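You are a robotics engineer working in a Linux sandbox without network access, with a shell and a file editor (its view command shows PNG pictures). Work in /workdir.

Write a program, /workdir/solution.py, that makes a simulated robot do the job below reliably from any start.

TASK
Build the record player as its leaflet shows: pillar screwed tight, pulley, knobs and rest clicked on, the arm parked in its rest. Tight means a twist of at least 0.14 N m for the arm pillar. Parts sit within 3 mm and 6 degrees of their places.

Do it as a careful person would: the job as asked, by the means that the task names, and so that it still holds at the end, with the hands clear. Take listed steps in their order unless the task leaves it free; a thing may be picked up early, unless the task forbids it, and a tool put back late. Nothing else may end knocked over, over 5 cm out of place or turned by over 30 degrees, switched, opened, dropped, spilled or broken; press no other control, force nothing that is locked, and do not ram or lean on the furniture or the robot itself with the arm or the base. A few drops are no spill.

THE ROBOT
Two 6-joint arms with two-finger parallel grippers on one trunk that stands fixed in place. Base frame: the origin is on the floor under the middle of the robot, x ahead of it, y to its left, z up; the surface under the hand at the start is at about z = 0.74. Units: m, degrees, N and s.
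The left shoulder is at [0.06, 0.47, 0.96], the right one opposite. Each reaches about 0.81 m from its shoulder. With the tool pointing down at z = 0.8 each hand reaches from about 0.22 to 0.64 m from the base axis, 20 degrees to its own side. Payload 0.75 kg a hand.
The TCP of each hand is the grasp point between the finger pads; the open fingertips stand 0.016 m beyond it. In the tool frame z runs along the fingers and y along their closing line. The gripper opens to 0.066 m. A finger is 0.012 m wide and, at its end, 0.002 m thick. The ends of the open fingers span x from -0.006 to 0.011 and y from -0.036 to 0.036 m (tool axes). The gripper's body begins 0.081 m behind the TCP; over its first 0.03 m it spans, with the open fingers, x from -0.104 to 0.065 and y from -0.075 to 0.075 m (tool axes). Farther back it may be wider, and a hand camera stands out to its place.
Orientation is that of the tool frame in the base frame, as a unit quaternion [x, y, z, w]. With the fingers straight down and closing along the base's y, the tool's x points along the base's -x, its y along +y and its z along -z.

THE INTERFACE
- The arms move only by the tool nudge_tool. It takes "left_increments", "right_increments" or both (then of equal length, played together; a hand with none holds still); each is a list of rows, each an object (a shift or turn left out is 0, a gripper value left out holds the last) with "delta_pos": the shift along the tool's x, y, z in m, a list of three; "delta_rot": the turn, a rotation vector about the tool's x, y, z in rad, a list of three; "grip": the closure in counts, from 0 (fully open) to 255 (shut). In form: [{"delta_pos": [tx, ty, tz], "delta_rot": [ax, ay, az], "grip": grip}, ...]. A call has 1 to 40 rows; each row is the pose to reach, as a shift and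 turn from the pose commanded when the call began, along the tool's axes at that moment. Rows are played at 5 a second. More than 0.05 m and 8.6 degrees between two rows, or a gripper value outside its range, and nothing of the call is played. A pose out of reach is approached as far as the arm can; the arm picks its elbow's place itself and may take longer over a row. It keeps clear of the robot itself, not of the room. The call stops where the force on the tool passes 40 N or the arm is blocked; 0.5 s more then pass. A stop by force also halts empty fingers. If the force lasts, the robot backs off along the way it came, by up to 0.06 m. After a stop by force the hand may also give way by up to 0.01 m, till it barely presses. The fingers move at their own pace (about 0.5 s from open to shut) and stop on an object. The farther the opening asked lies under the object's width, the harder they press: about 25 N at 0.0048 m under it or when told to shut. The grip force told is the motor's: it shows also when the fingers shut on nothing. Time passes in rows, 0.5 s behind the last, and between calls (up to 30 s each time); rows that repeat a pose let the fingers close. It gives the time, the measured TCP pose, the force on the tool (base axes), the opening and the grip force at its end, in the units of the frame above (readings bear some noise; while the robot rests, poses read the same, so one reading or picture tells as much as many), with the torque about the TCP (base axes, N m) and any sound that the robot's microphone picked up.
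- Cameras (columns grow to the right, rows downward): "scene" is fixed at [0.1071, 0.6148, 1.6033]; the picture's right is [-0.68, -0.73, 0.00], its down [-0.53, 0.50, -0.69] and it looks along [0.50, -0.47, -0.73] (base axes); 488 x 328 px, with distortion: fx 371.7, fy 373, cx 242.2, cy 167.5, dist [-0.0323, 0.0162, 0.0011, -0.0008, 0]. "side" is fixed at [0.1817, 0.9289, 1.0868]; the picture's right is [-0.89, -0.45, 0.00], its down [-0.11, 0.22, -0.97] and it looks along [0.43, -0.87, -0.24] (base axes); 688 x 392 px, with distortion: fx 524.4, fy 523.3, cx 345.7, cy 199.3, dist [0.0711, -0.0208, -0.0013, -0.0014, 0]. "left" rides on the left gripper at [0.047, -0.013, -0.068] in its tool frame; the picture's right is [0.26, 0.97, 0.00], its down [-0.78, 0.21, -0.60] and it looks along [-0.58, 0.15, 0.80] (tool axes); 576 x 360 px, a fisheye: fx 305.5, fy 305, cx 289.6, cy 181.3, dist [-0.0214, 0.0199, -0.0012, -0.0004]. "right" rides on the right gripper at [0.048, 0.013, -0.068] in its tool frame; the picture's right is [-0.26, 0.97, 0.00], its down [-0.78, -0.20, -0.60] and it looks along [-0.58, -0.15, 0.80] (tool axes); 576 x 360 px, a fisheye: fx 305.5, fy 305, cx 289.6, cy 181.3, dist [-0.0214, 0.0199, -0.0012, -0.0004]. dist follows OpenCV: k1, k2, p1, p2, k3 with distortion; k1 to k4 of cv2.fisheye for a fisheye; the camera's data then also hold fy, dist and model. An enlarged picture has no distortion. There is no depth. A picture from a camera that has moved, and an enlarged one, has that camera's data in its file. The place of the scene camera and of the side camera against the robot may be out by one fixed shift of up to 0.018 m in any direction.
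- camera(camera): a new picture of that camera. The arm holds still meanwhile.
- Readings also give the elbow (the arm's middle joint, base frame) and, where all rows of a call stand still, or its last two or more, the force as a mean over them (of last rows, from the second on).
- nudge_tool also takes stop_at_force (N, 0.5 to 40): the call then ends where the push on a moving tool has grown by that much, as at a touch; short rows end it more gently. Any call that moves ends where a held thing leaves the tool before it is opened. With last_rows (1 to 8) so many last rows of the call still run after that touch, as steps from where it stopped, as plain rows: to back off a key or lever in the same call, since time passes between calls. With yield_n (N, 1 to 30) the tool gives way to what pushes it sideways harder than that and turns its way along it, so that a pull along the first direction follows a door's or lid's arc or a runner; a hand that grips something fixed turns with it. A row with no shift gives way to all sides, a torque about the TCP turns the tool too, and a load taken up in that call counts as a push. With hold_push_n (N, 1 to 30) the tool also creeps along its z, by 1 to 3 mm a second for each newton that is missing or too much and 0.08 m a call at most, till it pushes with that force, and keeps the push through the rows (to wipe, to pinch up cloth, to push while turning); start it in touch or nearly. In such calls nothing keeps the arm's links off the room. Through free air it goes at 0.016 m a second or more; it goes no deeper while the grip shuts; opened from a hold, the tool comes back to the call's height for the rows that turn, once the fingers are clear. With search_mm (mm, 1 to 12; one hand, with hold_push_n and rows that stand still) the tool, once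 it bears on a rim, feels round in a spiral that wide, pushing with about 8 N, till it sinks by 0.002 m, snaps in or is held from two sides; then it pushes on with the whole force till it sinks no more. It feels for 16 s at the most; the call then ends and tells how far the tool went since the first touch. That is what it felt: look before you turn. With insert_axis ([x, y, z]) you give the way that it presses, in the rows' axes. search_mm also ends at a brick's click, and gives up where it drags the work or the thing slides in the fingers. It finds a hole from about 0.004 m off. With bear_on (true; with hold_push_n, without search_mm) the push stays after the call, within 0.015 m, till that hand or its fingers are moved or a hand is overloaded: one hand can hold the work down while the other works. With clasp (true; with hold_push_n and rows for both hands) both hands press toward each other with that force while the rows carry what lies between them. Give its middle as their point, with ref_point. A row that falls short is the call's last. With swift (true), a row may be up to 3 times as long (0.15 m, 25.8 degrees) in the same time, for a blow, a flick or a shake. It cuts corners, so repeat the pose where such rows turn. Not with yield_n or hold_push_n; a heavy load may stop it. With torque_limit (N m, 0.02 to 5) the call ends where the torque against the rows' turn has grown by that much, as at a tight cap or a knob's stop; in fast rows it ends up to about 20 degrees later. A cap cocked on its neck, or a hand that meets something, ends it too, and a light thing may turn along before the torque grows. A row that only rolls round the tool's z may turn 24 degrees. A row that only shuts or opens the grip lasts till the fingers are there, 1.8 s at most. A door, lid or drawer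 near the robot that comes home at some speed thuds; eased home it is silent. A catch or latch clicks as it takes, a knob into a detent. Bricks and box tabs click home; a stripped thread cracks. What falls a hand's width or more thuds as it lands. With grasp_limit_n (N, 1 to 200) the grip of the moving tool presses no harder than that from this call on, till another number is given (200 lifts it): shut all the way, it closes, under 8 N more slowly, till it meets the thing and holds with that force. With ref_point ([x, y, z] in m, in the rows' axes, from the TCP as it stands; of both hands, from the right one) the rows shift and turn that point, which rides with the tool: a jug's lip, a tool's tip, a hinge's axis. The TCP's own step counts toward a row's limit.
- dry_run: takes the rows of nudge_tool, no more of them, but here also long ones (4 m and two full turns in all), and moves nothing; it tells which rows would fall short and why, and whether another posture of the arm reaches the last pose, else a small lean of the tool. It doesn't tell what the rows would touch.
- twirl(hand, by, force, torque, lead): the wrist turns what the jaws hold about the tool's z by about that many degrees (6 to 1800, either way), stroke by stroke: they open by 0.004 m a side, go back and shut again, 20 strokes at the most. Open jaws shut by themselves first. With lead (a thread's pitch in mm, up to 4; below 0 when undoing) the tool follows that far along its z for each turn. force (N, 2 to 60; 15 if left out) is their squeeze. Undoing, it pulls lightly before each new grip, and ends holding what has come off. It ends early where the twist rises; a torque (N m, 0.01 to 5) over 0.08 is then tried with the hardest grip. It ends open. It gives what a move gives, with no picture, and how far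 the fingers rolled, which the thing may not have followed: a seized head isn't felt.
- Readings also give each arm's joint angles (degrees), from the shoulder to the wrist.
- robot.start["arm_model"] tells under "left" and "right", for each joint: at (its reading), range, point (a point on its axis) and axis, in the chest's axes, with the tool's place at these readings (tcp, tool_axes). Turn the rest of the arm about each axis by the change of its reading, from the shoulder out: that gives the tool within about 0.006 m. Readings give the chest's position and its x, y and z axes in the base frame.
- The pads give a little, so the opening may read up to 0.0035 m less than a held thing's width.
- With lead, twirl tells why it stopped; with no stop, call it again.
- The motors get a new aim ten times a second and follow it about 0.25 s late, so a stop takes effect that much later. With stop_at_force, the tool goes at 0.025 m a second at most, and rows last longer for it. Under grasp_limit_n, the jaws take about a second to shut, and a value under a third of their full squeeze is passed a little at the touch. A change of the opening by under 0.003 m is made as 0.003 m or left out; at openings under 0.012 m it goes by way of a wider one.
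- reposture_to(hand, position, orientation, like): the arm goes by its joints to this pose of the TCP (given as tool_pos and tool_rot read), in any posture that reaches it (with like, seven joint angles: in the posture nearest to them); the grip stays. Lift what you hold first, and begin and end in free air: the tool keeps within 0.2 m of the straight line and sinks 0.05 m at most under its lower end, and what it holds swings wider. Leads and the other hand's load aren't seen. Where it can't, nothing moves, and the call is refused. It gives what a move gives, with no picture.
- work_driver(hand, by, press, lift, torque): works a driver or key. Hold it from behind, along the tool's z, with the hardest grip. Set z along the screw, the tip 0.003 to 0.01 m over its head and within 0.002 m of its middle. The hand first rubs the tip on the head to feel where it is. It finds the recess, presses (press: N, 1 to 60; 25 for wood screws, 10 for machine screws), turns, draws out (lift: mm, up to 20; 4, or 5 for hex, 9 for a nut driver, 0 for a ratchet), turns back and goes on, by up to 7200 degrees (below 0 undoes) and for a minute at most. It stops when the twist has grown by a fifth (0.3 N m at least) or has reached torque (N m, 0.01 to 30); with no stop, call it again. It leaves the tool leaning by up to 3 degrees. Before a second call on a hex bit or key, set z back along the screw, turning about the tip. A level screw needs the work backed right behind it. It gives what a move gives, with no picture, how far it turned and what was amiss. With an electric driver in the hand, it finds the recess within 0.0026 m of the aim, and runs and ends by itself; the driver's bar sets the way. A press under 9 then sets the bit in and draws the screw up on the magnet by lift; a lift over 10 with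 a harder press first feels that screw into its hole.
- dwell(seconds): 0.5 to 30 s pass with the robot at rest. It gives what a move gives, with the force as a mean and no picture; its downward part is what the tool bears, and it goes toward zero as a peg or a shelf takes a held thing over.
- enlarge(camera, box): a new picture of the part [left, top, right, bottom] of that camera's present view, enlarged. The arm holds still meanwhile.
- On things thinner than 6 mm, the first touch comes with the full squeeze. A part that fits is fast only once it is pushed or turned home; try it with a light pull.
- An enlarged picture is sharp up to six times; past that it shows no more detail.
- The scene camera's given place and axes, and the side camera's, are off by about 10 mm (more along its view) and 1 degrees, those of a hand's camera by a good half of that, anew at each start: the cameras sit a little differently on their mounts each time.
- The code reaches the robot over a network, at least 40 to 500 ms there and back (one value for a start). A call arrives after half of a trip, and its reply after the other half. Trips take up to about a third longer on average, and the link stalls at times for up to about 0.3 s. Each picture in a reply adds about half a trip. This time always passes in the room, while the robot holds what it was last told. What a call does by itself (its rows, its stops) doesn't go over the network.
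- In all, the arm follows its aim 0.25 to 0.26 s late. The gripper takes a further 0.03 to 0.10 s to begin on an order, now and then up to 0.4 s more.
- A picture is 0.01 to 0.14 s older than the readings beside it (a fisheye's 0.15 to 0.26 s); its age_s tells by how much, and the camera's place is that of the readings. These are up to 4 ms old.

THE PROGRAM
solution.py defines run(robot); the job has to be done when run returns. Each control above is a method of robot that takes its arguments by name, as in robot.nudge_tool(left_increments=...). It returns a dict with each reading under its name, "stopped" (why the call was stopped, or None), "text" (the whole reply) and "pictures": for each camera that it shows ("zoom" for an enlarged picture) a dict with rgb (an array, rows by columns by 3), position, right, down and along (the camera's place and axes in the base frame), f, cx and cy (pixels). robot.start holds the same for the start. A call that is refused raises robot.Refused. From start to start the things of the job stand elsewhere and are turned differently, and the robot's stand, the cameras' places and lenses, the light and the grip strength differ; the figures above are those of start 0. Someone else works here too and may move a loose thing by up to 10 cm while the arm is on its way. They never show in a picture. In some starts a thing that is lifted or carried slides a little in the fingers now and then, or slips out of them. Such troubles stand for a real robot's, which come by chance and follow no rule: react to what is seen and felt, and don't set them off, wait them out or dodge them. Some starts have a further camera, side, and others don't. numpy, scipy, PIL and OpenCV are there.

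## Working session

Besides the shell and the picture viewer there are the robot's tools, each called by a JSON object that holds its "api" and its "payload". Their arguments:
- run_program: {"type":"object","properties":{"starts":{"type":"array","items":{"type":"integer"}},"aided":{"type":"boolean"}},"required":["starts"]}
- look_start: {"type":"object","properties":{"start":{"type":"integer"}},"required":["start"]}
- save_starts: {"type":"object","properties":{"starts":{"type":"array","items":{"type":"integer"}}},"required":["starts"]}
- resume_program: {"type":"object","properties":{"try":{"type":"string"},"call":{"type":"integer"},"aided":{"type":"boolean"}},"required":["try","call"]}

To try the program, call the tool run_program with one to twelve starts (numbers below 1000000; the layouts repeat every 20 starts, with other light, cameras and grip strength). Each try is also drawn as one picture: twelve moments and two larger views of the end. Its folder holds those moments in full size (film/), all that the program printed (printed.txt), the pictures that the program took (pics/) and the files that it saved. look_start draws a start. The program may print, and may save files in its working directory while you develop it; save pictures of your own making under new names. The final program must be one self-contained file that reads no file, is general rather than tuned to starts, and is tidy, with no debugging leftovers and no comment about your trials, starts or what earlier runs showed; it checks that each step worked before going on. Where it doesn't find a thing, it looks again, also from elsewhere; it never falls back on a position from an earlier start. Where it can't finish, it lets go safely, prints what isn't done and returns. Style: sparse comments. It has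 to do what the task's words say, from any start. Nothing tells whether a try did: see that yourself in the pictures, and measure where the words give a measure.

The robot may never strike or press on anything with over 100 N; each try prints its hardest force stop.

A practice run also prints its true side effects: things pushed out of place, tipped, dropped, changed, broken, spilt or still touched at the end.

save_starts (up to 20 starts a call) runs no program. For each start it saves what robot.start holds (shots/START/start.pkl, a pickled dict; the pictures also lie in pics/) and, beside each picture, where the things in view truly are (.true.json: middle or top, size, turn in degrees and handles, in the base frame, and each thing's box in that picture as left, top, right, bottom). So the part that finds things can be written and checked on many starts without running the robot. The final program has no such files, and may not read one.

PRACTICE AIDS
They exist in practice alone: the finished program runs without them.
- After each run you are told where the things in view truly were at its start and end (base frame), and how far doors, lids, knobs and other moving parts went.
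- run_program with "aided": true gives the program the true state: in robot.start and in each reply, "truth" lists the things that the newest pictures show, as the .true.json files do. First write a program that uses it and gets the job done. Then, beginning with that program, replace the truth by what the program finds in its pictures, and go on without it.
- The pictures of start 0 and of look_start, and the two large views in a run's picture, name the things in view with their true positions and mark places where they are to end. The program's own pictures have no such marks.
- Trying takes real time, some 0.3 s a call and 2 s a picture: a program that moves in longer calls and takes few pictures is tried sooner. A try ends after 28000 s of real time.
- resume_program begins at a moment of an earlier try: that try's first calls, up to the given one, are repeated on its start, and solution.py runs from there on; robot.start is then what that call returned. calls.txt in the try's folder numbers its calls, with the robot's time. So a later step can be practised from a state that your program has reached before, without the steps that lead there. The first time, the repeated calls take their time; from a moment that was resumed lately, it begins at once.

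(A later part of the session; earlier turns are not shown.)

{"api": "run_program", "payload": {"starts": [20,21,22,23,24,25,26,27,28,32], "aided": true}}

```text
start 20: the program ran to its end; ended at 207 s after 106 calls; force stops 0; side effects: none; picture: runs/007_start20/film.png
truly, at the start (base frame, m): player plinth middle [0.576, 0.053, 0.779], turned -174.0 degrees; idler wheel middle [0.507, 0.289, 0.755], turned 61.0 degrees; turntable platter middle [0.64, 0.3, 0.77], turned -90.0 degrees; tone arm middle [0.643, -0.248, 0.764], turned 100.0 degrees; balance weight middle [0.615, -0.31, 0.762], turned -90.0 degrees; pickup head middle [0.421, -0.281, 0.759], turned -164.0 degrees; motor pulley middle [0.452, 0.328, 0.757], turned 115.0 degrees; arm pillar middle [0.665, -0.347, 0.766], turned 151.0 degrees; arm rest middle [0.643, -0.398, 0.755], turned -90.0 degrees; control knob middle [0.462, 0.385, 0.758], turned -155.0 degrees; control knob middle [0.503, 0.463, 0.758], turned 14.0 degrees; green work board middle [0.585, 0.04, 0.754], turned -90.0 degrees
truly, at the end (base frame, m): player plinth middle [0.576, 0.053, 0.779], turned -174.0 degrees; idler wheel middle [0.507, 0.289, 0.755], turned 61.0 degrees; turntable platter middle [0.64, 0.3, 0.77], turned -90.0 degrees; tone arm middle [0.643, -0.248, 0.764], turned 100.0 degrees; balance weight middle [0.615, -0.31, 0.762], turned -90.0 degrees; pickup head middle [0.421, -0.281, 0.759], turned -164.0 degrees; motor pulley middle [0.452, 0.328, 0.757], turned 115.0 degrees; arm pillar middle [0.665, -0.347, 0.766], turned 151.0 degrees; arm rest middle [0.643, -0.398, 0.755], turned -90.0 degrees; control knob middle [0.462, 0.385, 0.758], turned -155.0 degrees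; control knob middle [0.503, 0.463, 0.758], turned 14.0 degrees
fingers [ 2.288  2.317  4.54  -2.867  0.042 -5.261] 0.7696873735625408
left 0 20.0 0.0 met 0.33 [-38.592  30.333  10.091  24.737 -60.27   17.235]
left 1 20.0 -60.0 met 0.25 [-18.03    4.512   4.944 -49.893   0.633  -8.753]
left 2 30.0 60.0 met 0.30 [  8.768  -4.089  -7.214  -3.915  22.961 -26.408]
left 3 10.0 120.0 met 0.29 [ -18.178   -4.865   34.169 -107.277   -1.316   -3.9  ]
left 4 10.0 -120.0 met 0.22 [-22.701 -30.216  29.281  29.778   3.591   8.204]
left 5 0.0 0.0 met 0.22 [  0.7     1.765  16.092 -57.303  -2.059  -4.611]
fingers [ 2.319  2.599  4.608 -2.682  0.524 -5.539] 0.7994963411574317
fingers [ -1.843   1.783   7.283  10.353 -10.392  15.477] 0.8108274438411336
right 0 20.0 0.0 met 0.25 [ -9.285 -17.679  12.337  23.278  41.636 -23.963]
right 1 30.0 -60.0 met 0.27 [ 25.801  15.499  13.104 -13.436  36.214  -9.304]
right 2 30.0 60.0 met 0.25 [ -4.471 -13.392  12.813  19.423  18.495 -23.854]
right 3 30.0 105.0 met 0.28 [ 13.11  -32.637  29.684  37.487  46.652 -24.474]
right 4 40.0 -120.0 met 0.24 [-8.235 -7.265 17.243 45.88  28.78  -0.295]
right 5 30.0 0.0 met 0.19 [ -7.716   9.912  11.787 -22.752   9.33   -5.7  ]
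fingers [-2.195  1.808  7.492 10.689 -9.423 16.243] 0.7745095466397465
left [ 0.004  0.003  0.091  0.625 -0.739 -0.   ]
left [-0.     0.396  1.233 -1.023 -1.944 -0.441] [ 2.347  2.391  4.747 -2.937  0.242 -5.91 ] [ 0.028 -0.208  0.139 -0.256 -0.282 -0.37 ]
right [ 0.  0. -0.  0. -0. -0.] [-2.195  1.808  7.492 10.689 -9.423 16.243] [0. 0. 0. 0. 0. 0.]
plinth [0.288 0.235 0.796] [ 3.428 -0.236 91.342]
[{'name': 'player plinth', 'centre': [0.576, 0.053, 0.779], 'size': [0.25, 0.19, 0.059], 'yaw': -174.0, 'tilt': 0, 'foot_top_z': [0.75, 0.809]}] 78.3 6.747987668
206.9 8.157089508

start 21: the program ran to its end; ended at 257 s after 104 calls; force stops 0; side effects: none; picture: runs/007_start21/film.png
truly, at the start (base frame, m): player plinth middle [0.499, -0.08, 0.779], turned 177.0 degrees; idler wheel middle [0.42, 0.317, 0.755], turned 38.0 degrees; turntable platter middle [0.588, 0.239, 0.77], turned 1.0 degrees; tone arm middle [0.711, -0.241, 0.758], turned 71.0 degrees; balance weight middle [0.604, -0.416, 0.762], turned -89.0 degrees; pickup head middle [0.431, -0.348, 0.759], turned -112.0 degrees; motor pulley middle [0.478, 0.316, 0.757], turned -178.0 degrees; arm pillar middle [0.547, -0.366, 0.766], turned 118.0 degrees; arm rest middle [0.658, -0.141, 0.757], turned -170.0 degrees; control knob middle [0.415, 0.202, 0.758], turned 45.0 degrees; control knob middle [0.585, 0.359, 0.758], turned 31.0 degrees
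truly, at the end (base frame, m): player plinth middle [0.499, -0.08, 0.779], turned 177.0 degrees; idler wheel middle [0.42, 0.317, 0.755], turned 38.0 degrees; turntable platter middle [0.588, 0.239, 0.77], turned 1.0 degrees; tone arm middle [0.711, -0.241, 0.758], turned 71.0 degrees; balance weight middle [0.604, -0.416, 0.762], turned -89.0 degrees; pickup head middle [0.431, -0.348, 0.759], turned -112.0 degrees; motor pulley middle [0.478, 0.316, 0.757], turned -178.0 degrees; arm pillar middle [0.547, -0.366, 0.766], turned 118.0 degrees; arm rest middle [0.658, -0.141, 0.757], turned -170.0 degrees; control knob middle [0.415, 0.202, 0.758], turned 45.0 degrees; control knob middle [0.585, 0.359, 0.758], turned 31.0 degrees
fingers [-0.84  -3.072 -4.154  1.306 -5.367 -1.912] 0.8546935639092795
left 0 20.0 0.0 met 0.43 [  32.256  -20.776   10.023  -57.605   90.964 3099.618]
left 1 30.0 -60.0 met 0.27 [-39.861  -1.201   3.599 -28.054  -4.938 -11.594]
left 2 30.0 60.0 met 0.76 [  6.822  25.631  -3.238 -58.305  10.197   1.058]
left 3 30.0 120.0 met 0.67 [ 2.198 18.374 -2.33  29.796 17.142 -2.451]
left 4 30.0 -120.0 met 0.58 [ 1.082 -2.399 -3.168 -0.75  16.407 14.946]
left 5 20.0 0.0 met 0.76 [ -2.702   2.304  -0.357 -12.072  -3.039  -2.04 ]
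fingers [-1.106 -2.95  -4.193  1.295 -6.562 -1.578] 0.8434116197410345
fingers [ 4.554 -1.541 -0.998  5.877  8.072 -5.056] 0.7342171823682289
right 0 20.0 0.0 met 0.69 [-17.504  -7.96    1.353  44.603  15.412  34.704]
right 1 30.0 -60.0 met 0.57 [-0.093 -2.376  0.894 -7.561 15.442  0.645]
right 2 30.0 60.0 met 0.76 [-2.246  1.118 -1.453 -3.878 -5.781  0.794]
right 3 10.0 105.0 met 0.74 [-2.675 -0.771 -0.642 -7.466 -6.287  1.708]
right 4 20.0 -120.0 met 0.75 [-3.457  1.389 -0.381 -5.65   2.199  0.402]
right 5 0.0 0.0 met 0.73 [-0.972 -0.498  0.309 -3.976 -6.286  1.145]
fingers [ 4.421 -1.582 -1.118  6.962  7.949 -4.088] 0.7831004459656694
left [  0.176 -11.576   3.275  65.059 -20.132 -22.01 ]
left [ -2.754   0.104  -1.644 -17.421   0.08    0.791]
left [0.463 0.234 0.514 0.246 4.559 1.384]
left [ 0.252 -0.184  0.01   1.29   4.389  7.309]
left [ -2.358   1.456  -0.546 -12.662  -0.367  -0.117]
right [ 2.372  0.558  0.753 11.22  -0.228 -1.647]
right [ 2.489 -0.27   0.261  3.701  9.261 -3.016]
right [-0.299 -0.311 -0.583  1.291 -1.531  0.141]
right [-0.052 -0.165  0.009 -1.168 -2.013  0.906]
right [-0.436  0.194 -0.405 -3.176  0.475  0.329]
right [-0.34  -0.071  0.129 -1.693 -4.083  0.552]
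left [ 1.946 -0.621  0.486 -4.437  2.401  3.723] [ -1.053  -3.066  -4.582 -10.454  -6.573  -1.128] [  0.053  -0.116  -0.389 -11.749  -0.012   0.451]
right [-0.465 -0.358  0.182  3.336 -0.211 -1.144] [ 4.41  -1.398 -0.491  2.439  4.455 -7.043] [-0.011  0.183  0.627 -4.523 -3.494 -2.955]
plinth [ 0.495 -0.075  0.794] [  0.046   0.622 178.034]
[{'name': 'player plinth', 'centre': [0.499, -0.08, 0.779], 'size': [0.25, 0.19, 0.059], 'yaw': 177.0, 'tilt': 0, 'foot_top_z': [0.75, 0.809]}] 95.5 14.237132366
256.5 15.631619496

start 22: the program ran to its end; ended at 202 s after 105 calls; force stops 0; side effects: none; picture: runs/007_start22/film.png
truly, at the start (base frame, m): player plinth middle [0.571, -0.079, 0.779], turned -178.0 degrees; idler wheel middle [0.544, 0.146, 0.755], turned 113.0 degrees; turntable platter middle [0.631, 0.294, 0.77], turned -59.0 degrees; tone arm middle [0.68, -0.29, 0.759], turned 93.0 degrees; balance weight middle [0.615, -0.41, 0.762], turned -90.0 degrees; pickup head middle [0.557, -0.457, 0.759], turned -93.0 degrees; motor pulley middle [0.511, -0.199, 0.757], turned -170.0 degrees; arm pillar middle [0.38, -0.387, 0.752], turned 112.0 degrees; arm rest middle [0.436, -0.312, 0.757], turned -105.0 degrees; control knob middle [0.474, 0.264, 0.758], turned -73.0 degrees; control knob middle [0.395, 0.063, 0.751], turned -92.0 degrees; green work board middle [0.585, -0.06, 0.754], turned -90.0 degrees
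truly, at the end (base frame, m): player plinth middle [0.571, -0.079, 0.779], turned -178.0 degrees; idler wheel middle [0.544, 0.146, 0.755], turned 113.0 degrees; turntable platter middle [0.631, 0.294, 0.77], turned -59.0 degrees; tone arm middle [0.68, -0.29, 0.759], turned 93.0 degrees; balance weight middle [0.615, -0.41, 0.762], turned -90.0 degrees; pickup head middle [0.557, -0.457, 0.759], turned -93.0 degrees; motor pulley middle [0.511, -0.199, 0.757], turned -170.0 degrees; arm pillar middle [0.38, -0.387, 0.752], turned 112.0 degrees; arm rest middle [0.436, -0.312, 0.757], turned -105.0 degrees; control knob middle [0.474, 0.264, 0.758], turned -73.0 degrees; control knob middle [0.395, 0.063, 0.751], turned -92.0 degrees
fingers [ -0.978  -2.677   6.77    5.098 -17.568 -10.476] 0.8393106448223869
left 0 30.0 0.0 met 0.79 [  -0.312    9.      -1.782  -12.632  -44.983 3120.776]
left 1 30.0 -60.0 met 0.78 [-2.661 -2.983 -0.195 -4.889  2.991  2.459]
left 2 30.0 60.0 met 0.77 [-2.255  0.201  0.686  1.034  1.449  0.146]
left 3 40.0 120.0 met 0.78 [ 1.099  0.306 -0.162 -0.811  3.825  1.821]
left 4 30.0 -105.0 met 0.77 [-0.232  0.1    0.45   1.553 -2.729 -1.95 ]
left 5 30.0 0.0 met 0.74 [ 0.38   0.168  0.115 -0.75  -0.193 -0.43 ]
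fingers [ -1.757  -2.634   6.62    1.531 -14.584 -10.538] 0.822795305605834
fingers [-3.65   2.108  2.57  18.646 14.958  7.193] 0.7906610425052774
right 0 20.0 0.0 met 0.70 [  9.282  -7.02    0.352 -19.637 -16.79   24.681]
right 1 30.0 -60.0 met 0.67 [-0.553 -1.539  0.033 -4.828  1.791  2.943]
right 2 30.0 60.0 met 0.69 [ 0.321 -0.228 -0.095 -0.47  -1.813  0.437]
right 3 20.0 120.0 met 0.69 [ 0.432  0.459  0.379  1.686 -2.803  1.156]
right 4 20.0 -105.0 met 0.72 [-0.15  -0.434 -1.097 -0.601 -2.612  1.427]
right 5 10.0 0.0 met 0.68 [-0.126 -0.165  0.275  2.56   1.041 -0.348]
fingers [-3.659  1.787  2.694 16.753 10.693  8.102] 0.780866684668942
left [ 0.353 -0.147  0.153 -0.697  0.351  0.402]
left [-0.179 -0.051 -0.191  0.088 -0.344 -0.207]
left [-0.776  0.09  -0.052  0.426 -0.859 -0.314]
left [ 0.348 -0.049 -0.162  0.566  2.159  0.542]
left [-0.201 -0.014  0.159  0.686 -2.352 -1.098]
left [ 0.231  0.117  0.122 -0.535  0.116 -0.225]
right [ 0.026  0.326  0.159 -0.72   1.031 -0.254]
right [-0.053 -0.132 -0.253 -1.696  1.304  0.671]
right [-0.024 -0.133  0.009 -0.607  0.598 -0.316]
right [ 0.168  0.323  0.419  1.28  -1.664  0.298]
right [-0.089 -0.198 -0.685 -0.535 -1.497  0.604]
right [-0.026 -0.077  0.141  1.738  0.868 -0.12 ]
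left [-0.28   0.566 -0.879 -0.307  0.031 -2.952] [ -2.01   -2.456   7.056  -1.426 -13.704  -9.432] [-0.253  0.178  0.436 -2.957  0.88   1.106]
right [ 0.394  0.09   0.182 -2.098 -0.027  2.056] [-3.597  2.118  2.853 15.168 10.921  8.556] [ 0.062  0.331  0.159 -1.585  0.228  0.453]
plinth [ 0.57  -0.083  0.792] [  -0.588    0.252 -178.624]
[{'name': 'player plinth', 'centre': [0.571, -0.079, 0.779], 'size': [0.25, 0.19, 0.059], 'yaw': -178.0, 'tilt': 0, 'foot_top_z': [0.75, 0.809]}] 78.2 9.654098358
202.3 11.097096157

start 23: the program ran to its end; ended at 236 s after 105 calls; force stops 0; side effects: none; picture: runs/007_start23/film.png
truly, at the start (base frame, m): player plinth middle [0.538, -0.033, 0.779], turned -91.0 degrees; idler wheel middle [0.475, 0.151, 0.755], turned -97.0 degrees; turntable platter middle [0.632, 0.225, 0.77], turned -91.0 degrees; tone arm middle [0.461, -0.357, 0.76], turned 89.0 degrees; balance weight middle [0.596, -0.384, 0.762], turned -91.0 degrees; pickup head middle [0.697, -0.147, 0.759], turned 151.0 degrees; motor pulley middle [0.62, 0.345, 0.757], turned -109.0 degrees; arm pillar middle [0.622, -0.278, 0.766], turned 129.0 degrees; arm rest middle [0.582, -0.246, 0.757], turned -21.0 degrees; control knob middle [0.415, 0.064, 0.758], turned -51.0 degrees; control knob middle [0.435, 0.369, 0.758], turned -17.0 degrees; green work board middle [0.573, -0.034, 0.754], turned -91.0 degrees
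truly, at the end (base frame, m): player plinth middle [0.538, -0.033, 0.779], turned -91.0 degrees; idler wheel middle [0.475, 0.151, 0.755], turned -97.0 degrees; turntable platter middle [0.632, 0.225, 0.77], turned -91.0 degrees; tone arm middle [0.461, -0.357, 0.76], turned 89.0 degrees; balance weight middle [0.596, -0.384, 0.762], turned -91.0 degrees; pickup head middle [0.697, -0.147, 0.759], turned 151.0 degrees; motor pulley middle [0.62, 0.345, 0.757], turned -109.0 degrees; arm pillar middle [0.622, -0.278, 0.766], turned 129.0 degrees; arm rest middle [0.582, -0.246, 0.757], turned -21.0 degrees; control knob middle [0.415, 0.064, 0.758], turned -51.0 degrees; control knob middle [0.435, 0.369, 0.758], turned -17.0 degrees
fingers [ -1.313   6.592 -18.465   1.491   5.396   2.794] 0.8593588637937739
left 0 20.0 0.0 met 0.59 [   25.907    -2.706    -6.576    26.153    13.088 -3138.573]
left 1 30.0 -60.0 met 0.78 [  1.68    7.743   2.275 -27.988  -3.424   3.701]
left 2 30.0 60.0 met 0.44 [ 1.275 -6.602  2.278 -0.024 16.609 21.204]
left 3 30.0 120.0 met 0.47 [-0.389 -0.397  1.921 52.501 -4.135  1.806]
left 4 30.0 -120.0 met 0.71 [ -0.477   1.999  -0.898 -18.739  -1.76   -2.189]
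left 5 20.0 0.0 met 0.70 [  0.822   3.354   0.027 -10.542  -2.619  -4.363]
fingers [ -1.977   6.409 -18.362   1.804   5.833   2.387] 0.8307889852050148
fingers [ 5.707  6.185 -0.377  1.655 -0.06   7.413] 0.7165499234322507
right 0 20.0 0.0 met 0.53 [ -1.646 -13.087   5.023 -12.434  43.466 -40.515]
right 1 30.0 -60.0 met 0.50 [ 1.439 -0.9    0.14  -7.298 22.576  6.814]
right 2 30.0 60.0 met 0.78 [ -1.396   3.753   1.019 -39.594  -0.725   0.697]
right 3 20.0 120.0 met 0.74 [  1.164   0.428   0.422 -32.912  -9.045  -3.013]
right 4 20.0 -105.0 met 0.48 [ 1.117 -2.049  3.075 22.575  8.309  2.519]
right 5 10.0 0.0 met 0.42 [-1.178 -0.033 -1.173 15.442  1.519  6.491]
fingers [ 5.725  5.992 -0.171  1.828 -2.351  8.   ] 0.7894742023351485
left [ 0.275 -0.025  0.393 21.731  0.734 -1.336]
left [-0.165  0.165 -0.159 -5.355 -1.3   -1.401]
left [-0.188 -3.461  2.963 -0.086 18.51  21.395]
left [ 0.186 -3.068  0.429 48.424 -1.606  0.251]
left [ -0.251   0.468  -1.191 -11.99   -2.275  -0.935]
left [ 0.104  2.075 -0.805 -6.341 -0.288 -2.156]
right [-0.495 -0.245 -0.864 10.239 -6.795 -2.471]
right [ 0.881 -0.182  0.082  0.387  8.472  3.435]
right [ -0.225   0.792  -0.023 -26.504   0.109  -1.497]
right [  0.216   0.678   0.352 -30.931  -3.075  -0.874]
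right [ 0.665 -1.191  3.298  5.387  3.53   0.721]
right [-0.528 -0.043 -0.709 11.279  0.974  5.461]
left [-1.398  0.177  0.506  1.276 -3.009  0.689] [ -2.828   7.556 -16.939  -0.392   6.922   7.181] [-0.85   1.148  1.423 -2.196  1.089  4.794]
right [ 0.009  0.318  0.077 -2.796  1.143 -1.274] [ 7.391  6.088 -0.144 -2.884 -3.138  1.214] [ 1.667  0.096  0.027 -4.712 -0.787 -6.786]
plinth [ 0.537 -0.044  0.791] [  1.111  -0.727 -92.009]
[{'name': 'player plinth', 'centre': [0.538, -0.033, 0.779], 'size': [0.25, 0.19, 0.059], 'yaw': -91.0, 'tilt': 0, 'foot_top_z': [0.75, 0.809]}] 91.8 14.517473185
235.5 15.918344275

start 24: the program ran to its end; ended at 202 s after 104 calls; force stops 0; side effects: none; picture: runs/007_start24/film.png
truly, at the start (base frame, m): player plinth middle [0.567, -0.065, 0.779], turned -144.0 degrees; idler wheel middle [0.619, 0.359, 0.755], turned 7.0 degrees; turntable platter middle [0.64, 0.2, 0.77], turned -90.0 degrees; tone arm middle [0.641, -0.304, 0.758], turned 138.0 degrees; balance weight middle [0.615, -0.41, 0.762], turned -90.0 degrees; pickup head middle [0.433, -0.331, 0.759], turned 116.0 degrees; motor pulley middle [0.445, 0.203, 0.757], turned 45.0 degrees; arm pillar middle [0.493, -0.309, 0.766], turned -81.0 degrees; arm rest middle [0.41, -0.269, 0.754], turned 180.0 degrees; control knob middle [0.407, 0.305, 0.751], turned 92.0 degrees; control knob middle [0.441, 0.125, 0.758], turned -101.0 degrees; green work board middle [0.585, -0.06, 0.754], turned -90.0 degrees
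truly, at the end (base frame, m): player plinth middle [0.567, -0.065, 0.779], turned -144.0 degrees; idler wheel middle [0.619, 0.359, 0.755], turned 7.0 degrees; turntable platter middle [0.64, 0.2, 0.77], turned -90.0 degrees; tone arm middle [0.641, -0.304, 0.758], turned 138.0 degrees; balance weight middle [0.615, -0.41, 0.762], turned -90.0 degrees; pickup head middle [0.433, -0.331, 0.759], turned 116.0 degrees; motor pulley middle [0.445, 0.203, 0.757], turned 45.0 degrees; arm pillar middle [0.493, -0.309, 0.766], turned -81.0 degrees; arm rest middle [0.41, -0.269, 0.754], turned 180.0 degrees; control knob middle [0.407, 0.305, 0.751], turned 92.0 degrees; control knob middle [0.441, 0.125, 0.758], turned -101.0 degrees
fingers [  0.414   6.807   7.178   1.036 -17.613  -3.764] 0.8191562897634355
left 0 20.0 0.0 met 0.77 [   21.864     8.452     0.256    75.377    12.804 -3130.986]
left 1 30.0 -60.0 met 0.72 [ 0.908  1.084  0.404  0.601  1.719 -1.115]
left 2 30.0 60.0 met 0.75 [ 0.491  0.462 -0.345  2.244 -1.38  -1.809]
left 3 30.0 90.0 met 0.77 [0.121 0.27  0.079 0.253 1.271 0.123]
left 4 30.0 -105.0 met 0.79 [ 0.271  0.152 -0.001 -1.191  0.262  0.951]
left 5 20.0 0.0 met 0.73 [-0.233 -0.074 -0.169  0.175 -1.351 -0.488]
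fingers [  0.182   6.536   6.968   0.688 -17.855  -3.974] 0.8230408226731405
fingers [-7.675  4.679  2.553  8.456  8.351  5.46 ] 0.6920139177485771
right 0 20.0 0.0 met 0.77 [ -6.505 -13.616   2.315 -93.341  -4.379 -31.417]
right 1 30.0 -60.0 met 0.67 [-0.505 -0.849  0.631 -5.112 -0.614  4.602]
right 2 30.0 60.0 met 0.75 [-0.347 -0.552 -1.228 -2.505 -5.293  0.584]
right 3 20.0 120.0 met 0.75 [-0.044  0.318 -1.386 -1.909 -1.434  0.263]
right 4 30.0 -120.0 met 0.78 [ 0.013  0.675  0.567 -0.124 -0.137  1.254]
right 5 10.0 0.0 met 0.77 [-0.172  0.419 -0.297 -1.594  0.833  1.537]
fingers [-7.491  4.386  2.531  8.314  6.096  5.38 ] 0.8113474466282281
left [-0.077 -0.561 -0.031  0.057  0.602  0.112]
left [ 0.083 -0.085  0.219  0.358  0.011 -0.244]
left [-0.141  0.284 -0.285  1.597 -0.443 -0.937]
left [ 0.023  0.023  0.028  1.397  0.895 -0.362]
left [ 0.142  0.114  0.092 -0.663 -0.172  0.276]
left [-0.04   0.009 -0.105  0.855  0.061 -0.075]
right [ 0.417 -0.196  0.098  0.262  1.801 -0.638]
right [ 0.278 -0.142  0.543 -1.378 -0.95   1.382]
right [-0.527  0.052 -0.252 -0.08  -0.991 -1.734]
right [-0.183 -0.119 -0.551 -1.357 -0.745  0.202]
right [ 0.059  0.276  0.421 -0.223 -0.639  0.817]
right [-0.075  0.245 -0.169 -0.856  0.65   1.165]
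left [ 0.55   0.208 -0.417 -2.643  0.33  -0.624] [ -0.498   6.747   6.848  -1.374 -19.421  -3.06 ] [-0.68   0.21  -0.12  -2.062 -1.565  0.915]
right [ 1.501  0.321  0.299 -4.837 -0.019 -0.61 ] [-7.275  4.461  2.638  5.461  5.297  3.957] [ 0.215  0.075  0.108 -2.852 -0.799 -1.424]
plinth [ 0.564 -0.069  0.791] [  -0.204    0.225 -143.575]
[{'name': 'player plinth', 'centre': [0.567, -0.065, 0.779], 'size': [0.25, 0.19, 0.059], 'yaw': -144.0, 'tilt': 0, 'foot_top_z': [0.75, 0.809]}] 77.6 10.423727628
202.3 11.856300498

start 25: the program ran to its end; ended at 220 s after 106 calls; force stops 0; side effects: none; picture: runs/007_start25/film.png
truly, at the start (base frame, m): player plinth middle [0.542, 0.032, 0.779], turned 20.0 degrees; idler wheel middle [0.469, 0.223, 0.755], turned -169.0 degrees; turntable platter middle [0.671, 0.278, 0.77], turned -90.0 degrees; tone arm middle [0.505, -0.34, 0.76], turned 88.0 degrees; balance weight middle [0.643, -0.331, 0.762], turned -90.0 degrees; pickup head middle [0.626, -0.174, 0.759], turned 1.0 degrees; motor pulley middle [0.531, 0.416, 0.757], turned -33.0 degrees; arm pillar middle [0.498, -0.287, 0.766], turned -21.0 degrees; arm rest middle [0.556, -0.304, 0.757], turned 117.0 degrees; control knob middle [0.474, 0.42, 0.758], turned -147.0 degrees; control knob middle [0.54, 0.345, 0.758], turned -14.0 degrees; green work board middle [0.615, 0.019, 0.754], turned -90.0 degrees
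truly, at the end (base frame, m): player plinth middle [0.542, 0.032, 0.779], turned 20.0 degrees; idler wheel middle [0.469, 0.223, 0.755], turned -169.0 degrees; turntable platter middle [0.671, 0.278, 0.77], turned -90.0 degrees; tone arm middle [0.505, -0.34, 0.76], turned 88.0 degrees; balance weight middle [0.643, -0.331, 0.762], turned -90.0 degrees; pickup head middle [0.626, -0.174, 0.759], turned 1.0 degrees; motor pulley middle [0.531, 0.416, 0.757], turned -33.0 degrees; arm pillar middle [0.498, -0.287, 0.766], turned -21.0 degrees; arm rest middle [0.556, -0.304, 0.757], turned 117.0 degrees; control knob middle [0.474, 0.42, 0.758], turned -147.0 degrees; control knob middle [0.54, 0.345, 0.758], turned -14.0 degrees
fingers [ -2.844   0.15  -14.308   9.538  -4.441   3.236] 0.7517938467045743
left 0 20.0 0.0 met 0.77 [ -2.856  20.762  -4.357  38.646  -0.978 -77.108]
left 1 30.0 -60.0 met 0.72 [  8.471   7.059   0.177   8.47  -22.254  18.415]
left 2 30.0 60.0 met 0.76 [-1.969 -1.484  0.341 -4.942  1.071 -4.558]
left 3 20.0 105.0 met 0.73 [ 0.519 -0.764  0.076 -1.037 -3.312 -0.59 ]
left 4 20.0 -120.0 met 0.73 [-0.592 -0.706 -0.244 -1.298 -1.062  0.678]
left 5 10.0 0.0 met 0.74 [ 0.076 -0.03   0.197 -1.077  2.072 -0.41 ]
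fingers [ -2.925   0.223 -13.935   8.336  -4.495   1.152] 0.8070406858237145
fingers [-0.339 -5.945  3.364  2.694 -4.639 13.844] 0.7395214772695399
right 0 20.0 0.0 met 0.56 [-18.496  -6.676  -4.219  13.256  32.493 -53.279]
right 1 30.0 -60.0 met 0.75 [ 4.217  2.261 -1.121 15.253  6.092  5.747]
right 2 30.0 60.0 met 0.54 [ -0.449  -1.715   1.095 -10.594  10.248  -1.859]
right 3 30.0 120.0 met 0.64 [ 1.423  1.998 -0.409  0.774  5.757  0.878]
right 4 30.0 -120.0 met 0.68 [ 0.193  0.102 -1.984  1.266 -0.221  0.42 ]
right 5 20.0 0.0 met 0.61 [-0.036 -0.    -0.739 -0.62  -2.297 -0.541]
fingers [-0.516 -5.749  3.623  0.191 -4.077 13.227] 0.7447022189000824
left [-0.243  0.187  0.403  0.692  1.609 -0.232]
left [ 0.36   0.227  0.042 -0.225  1.052  0.848]
left [-0.021 -0.012  0.139  1.222 -0.032 -0.089]
left [ 0.1   -0.045 -0.176  0.6   -1.606 -0.681]
left [-0.198 -0.233 -0.336  0.875 -1.765  0.577]
left [ 0.031 -0.118  0.029 -0.167  0.402 -0.066]
right [ -1.691  -0.118   1.166  -1.756 -11.522  -1.478]
right [ 1.227 -0.006 -0.796  3.31   0.614  0.656]
right [-0.835 -0.129  1.012 -6.466  2.308  0.141]
right [ 0.217  0.309  0.372 -1.589  3.256  0.652]
right [ 0.277 -0.047 -0.765  1.246 -0.481 -0.023]
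right [ 0.009  0.023 -0.369 -0.423 -1.428 -0.352]
left [-0.564 -0.198 -0.245  0.811 -1.229 -5.114] [ -3.156   0.112 -13.716  -0.817  -1.995   3.109] [-0.23  -0.111  0.219 -9.153  2.5    1.957]
right [ 0.402 -0.078 -0.471 -1.468 -0.514 -2.212] [-0.35  -5.671  3.613 -8.924 -5.446 11.109] [ 0.166  0.078 -0.01  -9.116 -1.369 -2.118]
plinth [0.546 0.03  0.798] [-0.137 -0.466 19.859]
[{'name': 'player plinth', 'centre': [0.542, 0.032, 0.779], 'size': [0.25, 0.19, 0.059], 'yaw': 20.0, 'tilt': 0, 'foot_top_z': [0.75, 0.809]}] 85.1 12.235463205
219.6 13.661660995

start 26: the program ran to its end; ended at 229 s after 105 calls; force stops 0; side effects: none; picture: runs/007_start26/film.png
truly, at the start (base frame, m): player plinth middle [0.411, 0.149, 0.777], turned -4.0 degrees; idler wheel middle [0.43, 0.543, 0.755], turned -5.0 degrees; turntable platter middle [0.59, 0.4, 0.77], turned -90.0 degrees; tone arm middle [0.693, 0.12, 0.756], turned 53.0 degrees; balance weight middle [0.565, -0.21, 0.762], turned -90.0 degrees; pickup head middle [0.476, -0.273, 0.759], turned 71.0 degrees; motor pulley middle [0.46, 0.438, 0.757], turned -145.0 degrees; arm pillar middle [0.59, -0.025, 0.766], turned 67.0 degrees; arm rest middle [0.631, -0.242, 0.757], turned -142.0 degrees; control knob middle [0.59, 0.565, 0.758], turned -125.0 degrees; control knob middle [0.36, 0.35, 0.751], turned 85.0 degrees; green work board middle [0.535, 0.14, 0.754], turned -90.0 degrees
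truly, at the end (base frame, m): player plinth middle [0.411, 0.149, 0.777], turned -4.0 degrees; idler wheel middle [0.43, 0.543, 0.755], turned -5.0 degrees; turntable platter middle [0.59, 0.4, 0.77], turned -90.0 degrees; tone arm middle [0.693, 0.12, 0.756], turned 53.0 degrees; balance weight middle [0.565, -0.21, 0.762], turned -90.0 degrees; pickup head middle [0.476, -0.273, 0.759], turned 71.0 degrees; motor pulley middle [0.46, 0.438, 0.757], turned -145.0 degrees; arm pillar middle [0.59, -0.025, 0.766], turned 67.0 degrees; arm rest middle [0.631, -0.242, 0.757], turned -142.0 degrees; control knob middle [0.59, 0.565, 0.758], turned -125.0 degrees; control knob middle [0.36, 0.35, 0.751], turned 85.0 degrees; green work board middle [0.535, 0.14, 0.754], turned -90.0 degrees
fingers [ 0.04  -1.977  2.352  0.921  0.045 -6.872] 0.8200851420095242
left 0 20.0 0.0 met 0.83 [ -7.538   1.077   9.746 -49.403 -43.318 -67.725]
left 1 30.0 -60.0 met 0.82 [ 5.379  3.572  0.802  6.937 -9.94   7.347]
left 2 30.0 60.0 met 0.83 [-1.124 -0.851 -0.281 -5.456 -2.705 -2.075]
left 3 10.0 120.0 met 0.75 [-0.935 -0.184 -0.115 -4.325  1.215 -0.629]
left 4 10.0 -120.0 met 0.80 [-0.218 -0.495 -0.37   2.809  0.178  0.025]
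left 5 0.0 0.0 met 0.80 [-0.042 -0.18  -0.519  0.41  -0.183 -0.17 ]
fingers [-0.341 -2.005  2.194  0.191  1.447 -6.586] 0.8174984628009193
fingers [-6.301  1.427 -0.489 16.609 -9.561 10.424] 0.8225266241388052
right 0 20.0 0.0 met 0.77 [  6.476 -23.946 -12.721 -64.425  25.423  37.691]
right 1 30.0 -60.0 met 0.73 [0.024 1.081 0.47  4.11  3.865 3.877]
right 2 30.0 60.0 met 0.74 [-0.404 -0.411 -0.5    1.99  -1.648 -0.366]
right 3 30.0 120.0 met 0.74 [ 0.057  0.385 -0.417  1.04  -1.927 -1.664]
right 4 30.0 -105.0 met 0.77 [-0.104  0.24  -0.386  0.144 -0.184  1.064]
right 5 20.0 0.0 met 0.76 [ 0.093 -0.115 -0.043 -0.716  0.504 -0.383]
fingers [ -6.466   0.656  -0.575  13.292 -10.494  11.038] 0.79904563663544
left [0.045 0.212 0.35  0.49  0.097 0.461]
left [ 0.066  0.314 -0.252 -0.718  1.414 -1.172]
left [ 0.336 -0.022  0.12  -0.859 -2.462  0.04 ]
left [-0.279 -0.054  0.244 -2.732 -0.079 -0.107]
left [-0.078 -0.175 -0.128  1.348 -0.498 -0.241]
left [-0.137 -0.179 -0.432  1.372 -1.043 -0.138]
right [-0.074 -0.152  0.264  0.194  0.845  0.239]
right [ 0.157 -0.004  0.309 -0.775  0.936  0.683]
right [-0.001 -0.085 -0.063  1.645  0.597  0.474]
right [-0.035  0.112 -0.205  0.465 -0.109 -0.509]
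right [-0.034  0.192 -0.2   -0.425 -0.596  0.506]
right [ 0.049 -0.124 -0.049 -0.18   0.217 -0.267]
left [ 0.965  0.082  0.293  1.449  2.89  -1.198] [-0.581 -1.87   2.033 -4.024  2.398 -5.189] [-0.241  0.135 -0.162 -4.215  0.951  1.397]
right [ 1.556  0.304 -0.236 -0.443 -3.613  2.502] [ -6.572   0.802  -0.418  10.052 -10.696  11.853] [-0.106  0.146  0.158 -3.24  -0.202  0.815]
plinth [0.407 0.158 0.79 ] [ 0.215 -1.33  -2.039]
[{'name': 'player plinth', 'centre': [0.411, 0.149, 0.777], 'size': [0.25, 0.19, 0.059], 'yaw': -4.0, 'tilt': 1, 'foot_top_z': [0.745, 0.81]}] 83.2 9.108423187
228.6 10.503189526

start 27: the program ran to its end; ended at 250 s after 102 calls; force stops 0; side effects: none; picture: runs/007_start27/film.png
truly, at the start (base frame, m): player plinth middle [0.544, -0.012, 0.779], turned -164.0 degrees; idler wheel middle [0.394, 0.395, 0.755], turned -154.0 degrees; turntable platter middle [0.572, 0.234, 0.77], turned -73.0 degrees; tone arm middle [0.624, -0.284, 0.764], turned -98.0 degrees; balance weight middle [0.565, -0.36, 0.762], turned -90.0 degrees; pickup head middle [0.647, -0.386, 0.759], turned -83.0 degrees; motor pulley middle [0.362, 0.079, 0.746], turned -90.0 degrees; arm pillar middle [0.494, -0.305, 0.766], turned 123.0 degrees; arm rest middle [0.385, -0.278, 0.757], turned 96.0 degrees; control knob middle [0.418, 0.282, 0.758], turned 18.0 degrees; control knob middle [0.358, 0.182, 0.753], turned 16.0 degrees; green work board middle [0.535, -0.01, 0.754], turned -90.0 degrees
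truly, at the end (base frame, m): player plinth middle [0.544, -0.012, 0.779], turned -164.0 degrees; idler wheel middle [0.394, 0.395, 0.755], turned -154.0 degrees; turntable platter middle [0.572, 0.234, 0.77], turned -73.0 degrees; tone arm middle [0.624, -0.284, 0.764], turned -98.0 degrees; balance weight middle [0.565, -0.36, 0.762], turned -90.0 degrees; pickup head middle [0.647, -0.386, 0.759], turned -83.0 degrees; motor pulley middle [0.362, 0.079, 0.746], turned -90.0 degrees; arm pillar middle [0.494, -0.305, 0.766], turned 123.0 degrees; arm rest middle [0.385, -0.278, 0.757], turned 96.0 degrees; control knob middle [0.418, 0.282, 0.758], turned 18.0 degrees; control knob middle [0.358, 0.182, 0.753], turned 16.0 degrees
fingers [ -3.681   2.685 -15.7     7.75   -7.433  12.548] 0.6747515232742054
left 0 20.0 0.0 met 0.75 [ -10.356  -29.968   12.884   40.349   63.262 3130.805]
left 1 30.0 -60.0 met 0.75 [-10.527  -4.503   0.823  -0.01   30.495  16.125]
left 2 30.0 60.0 met 0.76 [ 5.452  2.312 -0.356  6.617 -7.375 -6.162]
left 3 30.0 120.0 met 0.80 [-0.316  1.136  0.037 -0.266  1.602 -0.867]
left 4 20.0 -105.0 met 0.75 [-0.545  1.743  0.788  4.993 -1.787 -2.214]
left 5 20.0 0.0 met 0.74 [-0.264  0.439  0.281 -0.452 -0.286  0.576]
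fingers [ -3.863   1.68  -12.867   0.919 -10.188   3.206] 0.8377510733470502
fingers [ 8.722  1.013 -6.917 15.961 -0.325  0.122] 0.7878422379224159
right 0 20.0 0.0 met 0.79 [ 0.856 13.85  -4.022 77.758 33.745 67.757]
right 1 30.0 -60.0 met 0.75 [-2.492 -2.968  1.643 -6.384  9.248  2.021]
right 2 30.0 60.0 met 0.62 [ 0.341  0.461  2.726  6.884  1.254 -4.527]
right 3 20.0 105.0 met 0.75 [-1.074 -1.634  1.401 -6.979 -3.219  4.866]
right 4 30.0 -120.0 met 0.71 [ 0.194 -0.144 -0.311 -0.476  4.045 -0.908]
right 5 20.0 0.0 met 0.77 [-0.526 -0.095  0.198 -1.741  0.245  0.986]
fingers [ 8.904  1.02  -6.431 12.757 -3.378 -0.793] 0.8017312141794333
left [ 0.329 -0.523  0.7   -0.981 -3.629 -0.587]
left [ 0.149  0.074 -0.19  -0.137  0.413  0.262]
left [ 0.178 -0.097  0.101 -0.967  0.8    0.873]
left [-0.201  0.091 -0.138 -0.777  1.685  0.43 ]
left [-0.273  0.268 -0.333  2.265 -1.282 -0.935]
left [-0.184  0.108  0.138 -0.037 -0.785  0.322]
right [ 0.246  0.385 -0.332  0.973  0.433  0.738]
right [-0.651 -0.391 -0.294  0.316  1.331 -0.775]
right [ 1.034  0.108  1.445  7.01  -0.302 -2.626]
right [-0.065  0.011  0.118 -2.57  -1.939  1.77 ]
right [ 0.109 -0.072 -0.221 -0.339  2.127 -0.469]
right [-0.356 -0.078  0.134 -1.137  0.258  0.724]
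left [-0.337  0.465 -0.337  2.808  2.31  -2.59 ] [ -4.017   2.126 -12.322  -4.541  -8.63    4.752] [-0.154  0.446  0.545 -5.459  1.558  1.545]
right [-0.536  0.095 -0.833  3.741  0.166  3.654] [ 9.034  1.162 -6.407  8.369 -5.389 -2.193] [ 0.13   0.143  0.023 -4.388 -2.012 -1.401]
plinth [ 0.542 -0.006  0.794] [  -0.59    -0.282 -163.516]
[{'name': 'player plinth', 'centre': [0.544, -0.012, 0.779], 'size': [0.25, 0.19, 0.059], 'yaw': -164.0, 'tilt': 0, 'foot_top_z': [0.75, 0.809]}] 93.0 10.473395488
250.1 11.878342347

start 28: the program ran to its end; ended at 216 s after 104 calls; force stops 0; side effects: none; picture: runs/007_start28/film.png
truly, at the start (base frame, m): player plinth middle [0.449, -0.05, 0.777], turned -2.0 degrees; idler wheel middle [0.42, 0.198, 0.755], turned -72.0 degrees; turntable platter middle [0.616, 0.251, 0.77], turned -37.0 degrees; tone arm middle [0.689, -0.2, 0.764], turned -27.0 degrees; balance weight middle [0.605, -0.337, 0.762], turned -90.0 degrees; pickup head middle [0.442, -0.326, 0.759], turned -126.0 degrees; motor pulley middle [0.581, 0.083, 0.757], turned 30.0 degrees; arm pillar middle [0.567, -0.343, 0.766], turned -86.0 degrees; arm rest middle [0.435, -0.289, 0.757], turned -130.0 degrees; control knob middle [0.436, 0.4, 0.758], turned 144.0 degrees; control knob middle [0.504, 0.437, 0.758], turned 5.0 degrees; green work board middle [0.577, 0.013, 0.754], turned -90.0 degrees
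truly, at the end (base frame, m): player plinth middle [0.449, -0.05, 0.777], turned -2.0 degrees; idler wheel middle [0.42, 0.198, 0.755], turned -72.0 degrees; turntable platter middle [0.616, 0.251, 0.77], turned -37.0 degrees; tone arm middle [0.689, -0.2, 0.764], turned -27.0 degrees; balance weight middle [0.605, -0.337, 0.762], turned -90.0 degrees; pickup head middle [0.442, -0.326, 0.759], turned -126.0 degrees; motor pulley middle [0.581, 0.083, 0.757], turned 30.0 degrees; arm pillar middle [0.567, -0.343, 0.766], turned -86.0 degrees; arm rest middle [0.435, -0.289, 0.757], turned -130.0 degrees; control knob middle [0.436, 0.4, 0.758], turned 144.0 degrees; control knob middle [0.504, 0.437, 0.758], turned 5.0 degrees
fingers [ 6.085 -1.471 15.715 16.759  0.557 -7.239] 0.8857338412415241
left 0 20.0 0.0 met 0.81 [  -15.783   -21.122    -5.168   -44.393   -49.117 -3106.542]
left 1 30.0 -60.0 met 0.79 [ 2.852  0.244  0.178  5.18  -3.949  4.549]
left 2 30.0 60.0 met 0.83 [-1.713 -0.341 -0.453 -5.788  1.015 -3.455]
left 3 30.0 120.0 met 0.78 [-0.303 -0.072  0.156  0.069 -3.56   0.135]
left 4 20.0 -120.0 met 0.78 [-0.25   0.031  0.589  1.909 -0.23   0.225]
left 5 10.0 0.0 met 0.82 [-0.102  0.213  0.234  2.205  0.934  0.625]
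fingers [ 5.997 -2.058 15.597 14.893  2.328 -7.732] 0.8523998116957412
fingers [  1.973   3.202  -9.955  10.574 -13.265  -4.176] 0.7635818486966995
right 0 20.0 0.0 met 0.80 [  4.391  10.508   5.479  -6.504 -36.098  29.548]
right 1 30.0 -60.0 met 0.81 [-1.231  2.422  0.587  8.895 -0.415  4.147]
right 2 30.0 60.0 met 0.81 [ 1.713 -1.277  0.178 -4.689 -8.626 -5.67 ]
right 3 10.0 120.0 met 0.79 [ 0.48   1.212  0.364 -2.567 -1.015 -0.291]
right 4 20.0 -120.0 met 0.73 [ 0.035 -0.036  0.142  4.938 -1.833 -0.226]
right 5 0.0 0.0 met 0.79 [ 0.26   0.485  0.1   -2.766  0.846 -0.529]
fingers [ 2.007  2.675 -9.941  6.949 -9.967 -1.094] 0.8173153556078812
left [ 0.219 -0.354  0.321 -1.488 -0.181  0.008]
left [ 0.032  0.109 -0.37   0.875 -0.828  1.1  ]
left [-0.2    0.093 -0.177 -0.18   0.746 -0.355]
left [-0.036 -0.101 -0.113  1.104 -0.926 -0.011]
left [0.023 0.053 0.154 0.98  0.586 0.004]
left [-0.005  0.054  0.197  1.172  1.393  0.297]
right [-0.096 -0.053  0.294 -0.467  0.443  0.279]
right [ 0.002 -0.035 -0.025 -0.975 -0.781 -0.606]
right [ 0.068 -0.095 -0.284 -0.485 -1.187 -0.389]
right [-0.011  0.101 -0.086 -1.278  1.147  0.408]
right [-0.077 -0.021  0.059  2.931 -1.53  -0.292]
right [ 0.085  0.215  0.054 -1.844  0.563 -0.415]
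left [ 0.13  -0.553  0.248 -1.452 -0.888  0.161] [ 5.746 -2.008 15.839  9.988  3.786 -5.881] [-0.251  0.05   0.243 -4.905  1.458  1.851]
right [-1.242 -0.309 -0.029  1.776  1.871 -0.003] [  2.016   2.429  -9.785  -0.437 -12.143  -2.647] [ 0.008 -0.246  0.157 -7.386 -2.176 -1.553]
plinth [ 0.448 -0.053  0.794] [-0.037 -1.623 -2.646]
[{'name': 'player plinth', 'centre': [0.449, -0.05, 0.777], 'size': [0.25, 0.19, 0.059], 'yaw': -2.0, 'tilt': 1, 'foot_top_z': [0.745, 0.81]}] 83.1 9.203045359
215.9 10.588163628

start 32: the program crashed; ended at 43 s after 16 calls; force stops 0; side effects: none; picture: runs/007_start32/film.png
truly, at the start (base frame, m): player plinth middle [0.672, -0.129, 0.777], turned -5.0 degrees; idler wheel middle [0.415, 0.375, 0.753], turned 46.0 degrees; turntable platter middle [0.624, 0.193, 0.77], turned -96.0 degrees; tone arm middle [0.603, -0.299, 0.76], turned 73.0 degrees; balance weight middle [0.539, -0.412, 0.762], turned -96.0 degrees; pickup head middle [0.413, -0.283, 0.759], turned 64.0 degrees; motor pulley middle [0.521, 0.335, 0.757], turned 74.0 degrees; arm pillar middle [0.637, -0.408, 0.766], turned -28.0 degrees; arm rest middle [0.581, -0.46, 0.757], turned -41.0 degrees; control knob middle [0.435, 0.173, 0.758], turned -101.0 degrees; control knob middle [0.443, 0.299, 0.758], turned 179.0 degrees; green work board middle [0.543, -0.061, 0.754], turned -96.0 degrees
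truly, at the end (base frame, m): player plinth middle [0.672, -0.129, 0.777], turned -5.0 degrees; idler wheel middle [0.415, 0.375, 0.753], turned 46.0 degrees; turntable platter middle [0.624, 0.193, 0.77], turned -96.0 degrees; tone arm middle [0.603, -0.299, 0.76], turned 73.0 degrees; balance weight middle [0.539, -0.412, 0.762], turned -96.0 degrees; pickup head middle [0.413, -0.283, 0.759], turned 64.0 degrees; motor pulley middle [0.521, 0.335, 0.757], turned 74.0 degrees; arm pillar middle [0.637, -0.408, 0.766], turned -28.0 degrees; arm rest middle [0.581, -0.46, 0.757], turned -41.0 degrees; control knob middle [0.435, 0.173, 0.758], turned -101.0 degrees; control knob middle [0.443, 0.299, 0.758], turned 179.0 degrees
fingers [ 0.003  0.778  7.477  6.462  2.951 -9.771] 0.8478718667580987
left 0 20.0 0.0 met 0.32 [  31.742  -22.181  -28.733   -8.302   24.373 -138.553]
left 1 30.0 -60.0 met 0.30 [ -4.74   16.506  -9.998  31.183 -13.712 -24.197]
left 2 30.0 60.0 met 0.27 [ -3.185   1.501  -4.255 -49.57   33.695 -47.292]
left 3 30.0 120.0 met 0.28 [ 8.143 -9.584 -1.652 16.477 26.123 29.5  ]
left 4 20.0 -120.0 met 0.29 [ 19.859   0.203 -21.886   9.251  93.64   32.64 ]
left 5 10.0 0.0 met 0.29 [  8.123   4.603  -8.886 -18.979  32.922   3.16 ]
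fingers [ 0.437  0.882  7.699  4.755  3.925 -8.879] 0.8211604564349735
no view
no view
no view
no view
no view
no view
Traceback (most recent call last):
  File "solution.py", line 4, in run
    P=calibrate(robot,A,log); print(tr['player plinth'],R['t'],time.process_time())
  File "<string>", line 30, in calibrate
  File "/workdir/src/f_calib.py", line 42, in fit_fingers
    pose = frame(None, shifts[sum(scan(view, shape, np.eye(4), shifts, 3) for view in own[:3]).argmax()])
                              ^^^^^^^^^^^^^^^^^^^^^^^^^^^^^^^^^^^^^^^^^^^^^^^^^^^^^^^^^^^^^^^^^^^^^^^
AttributeError: 'int' object has no attribute 'argmax'
```

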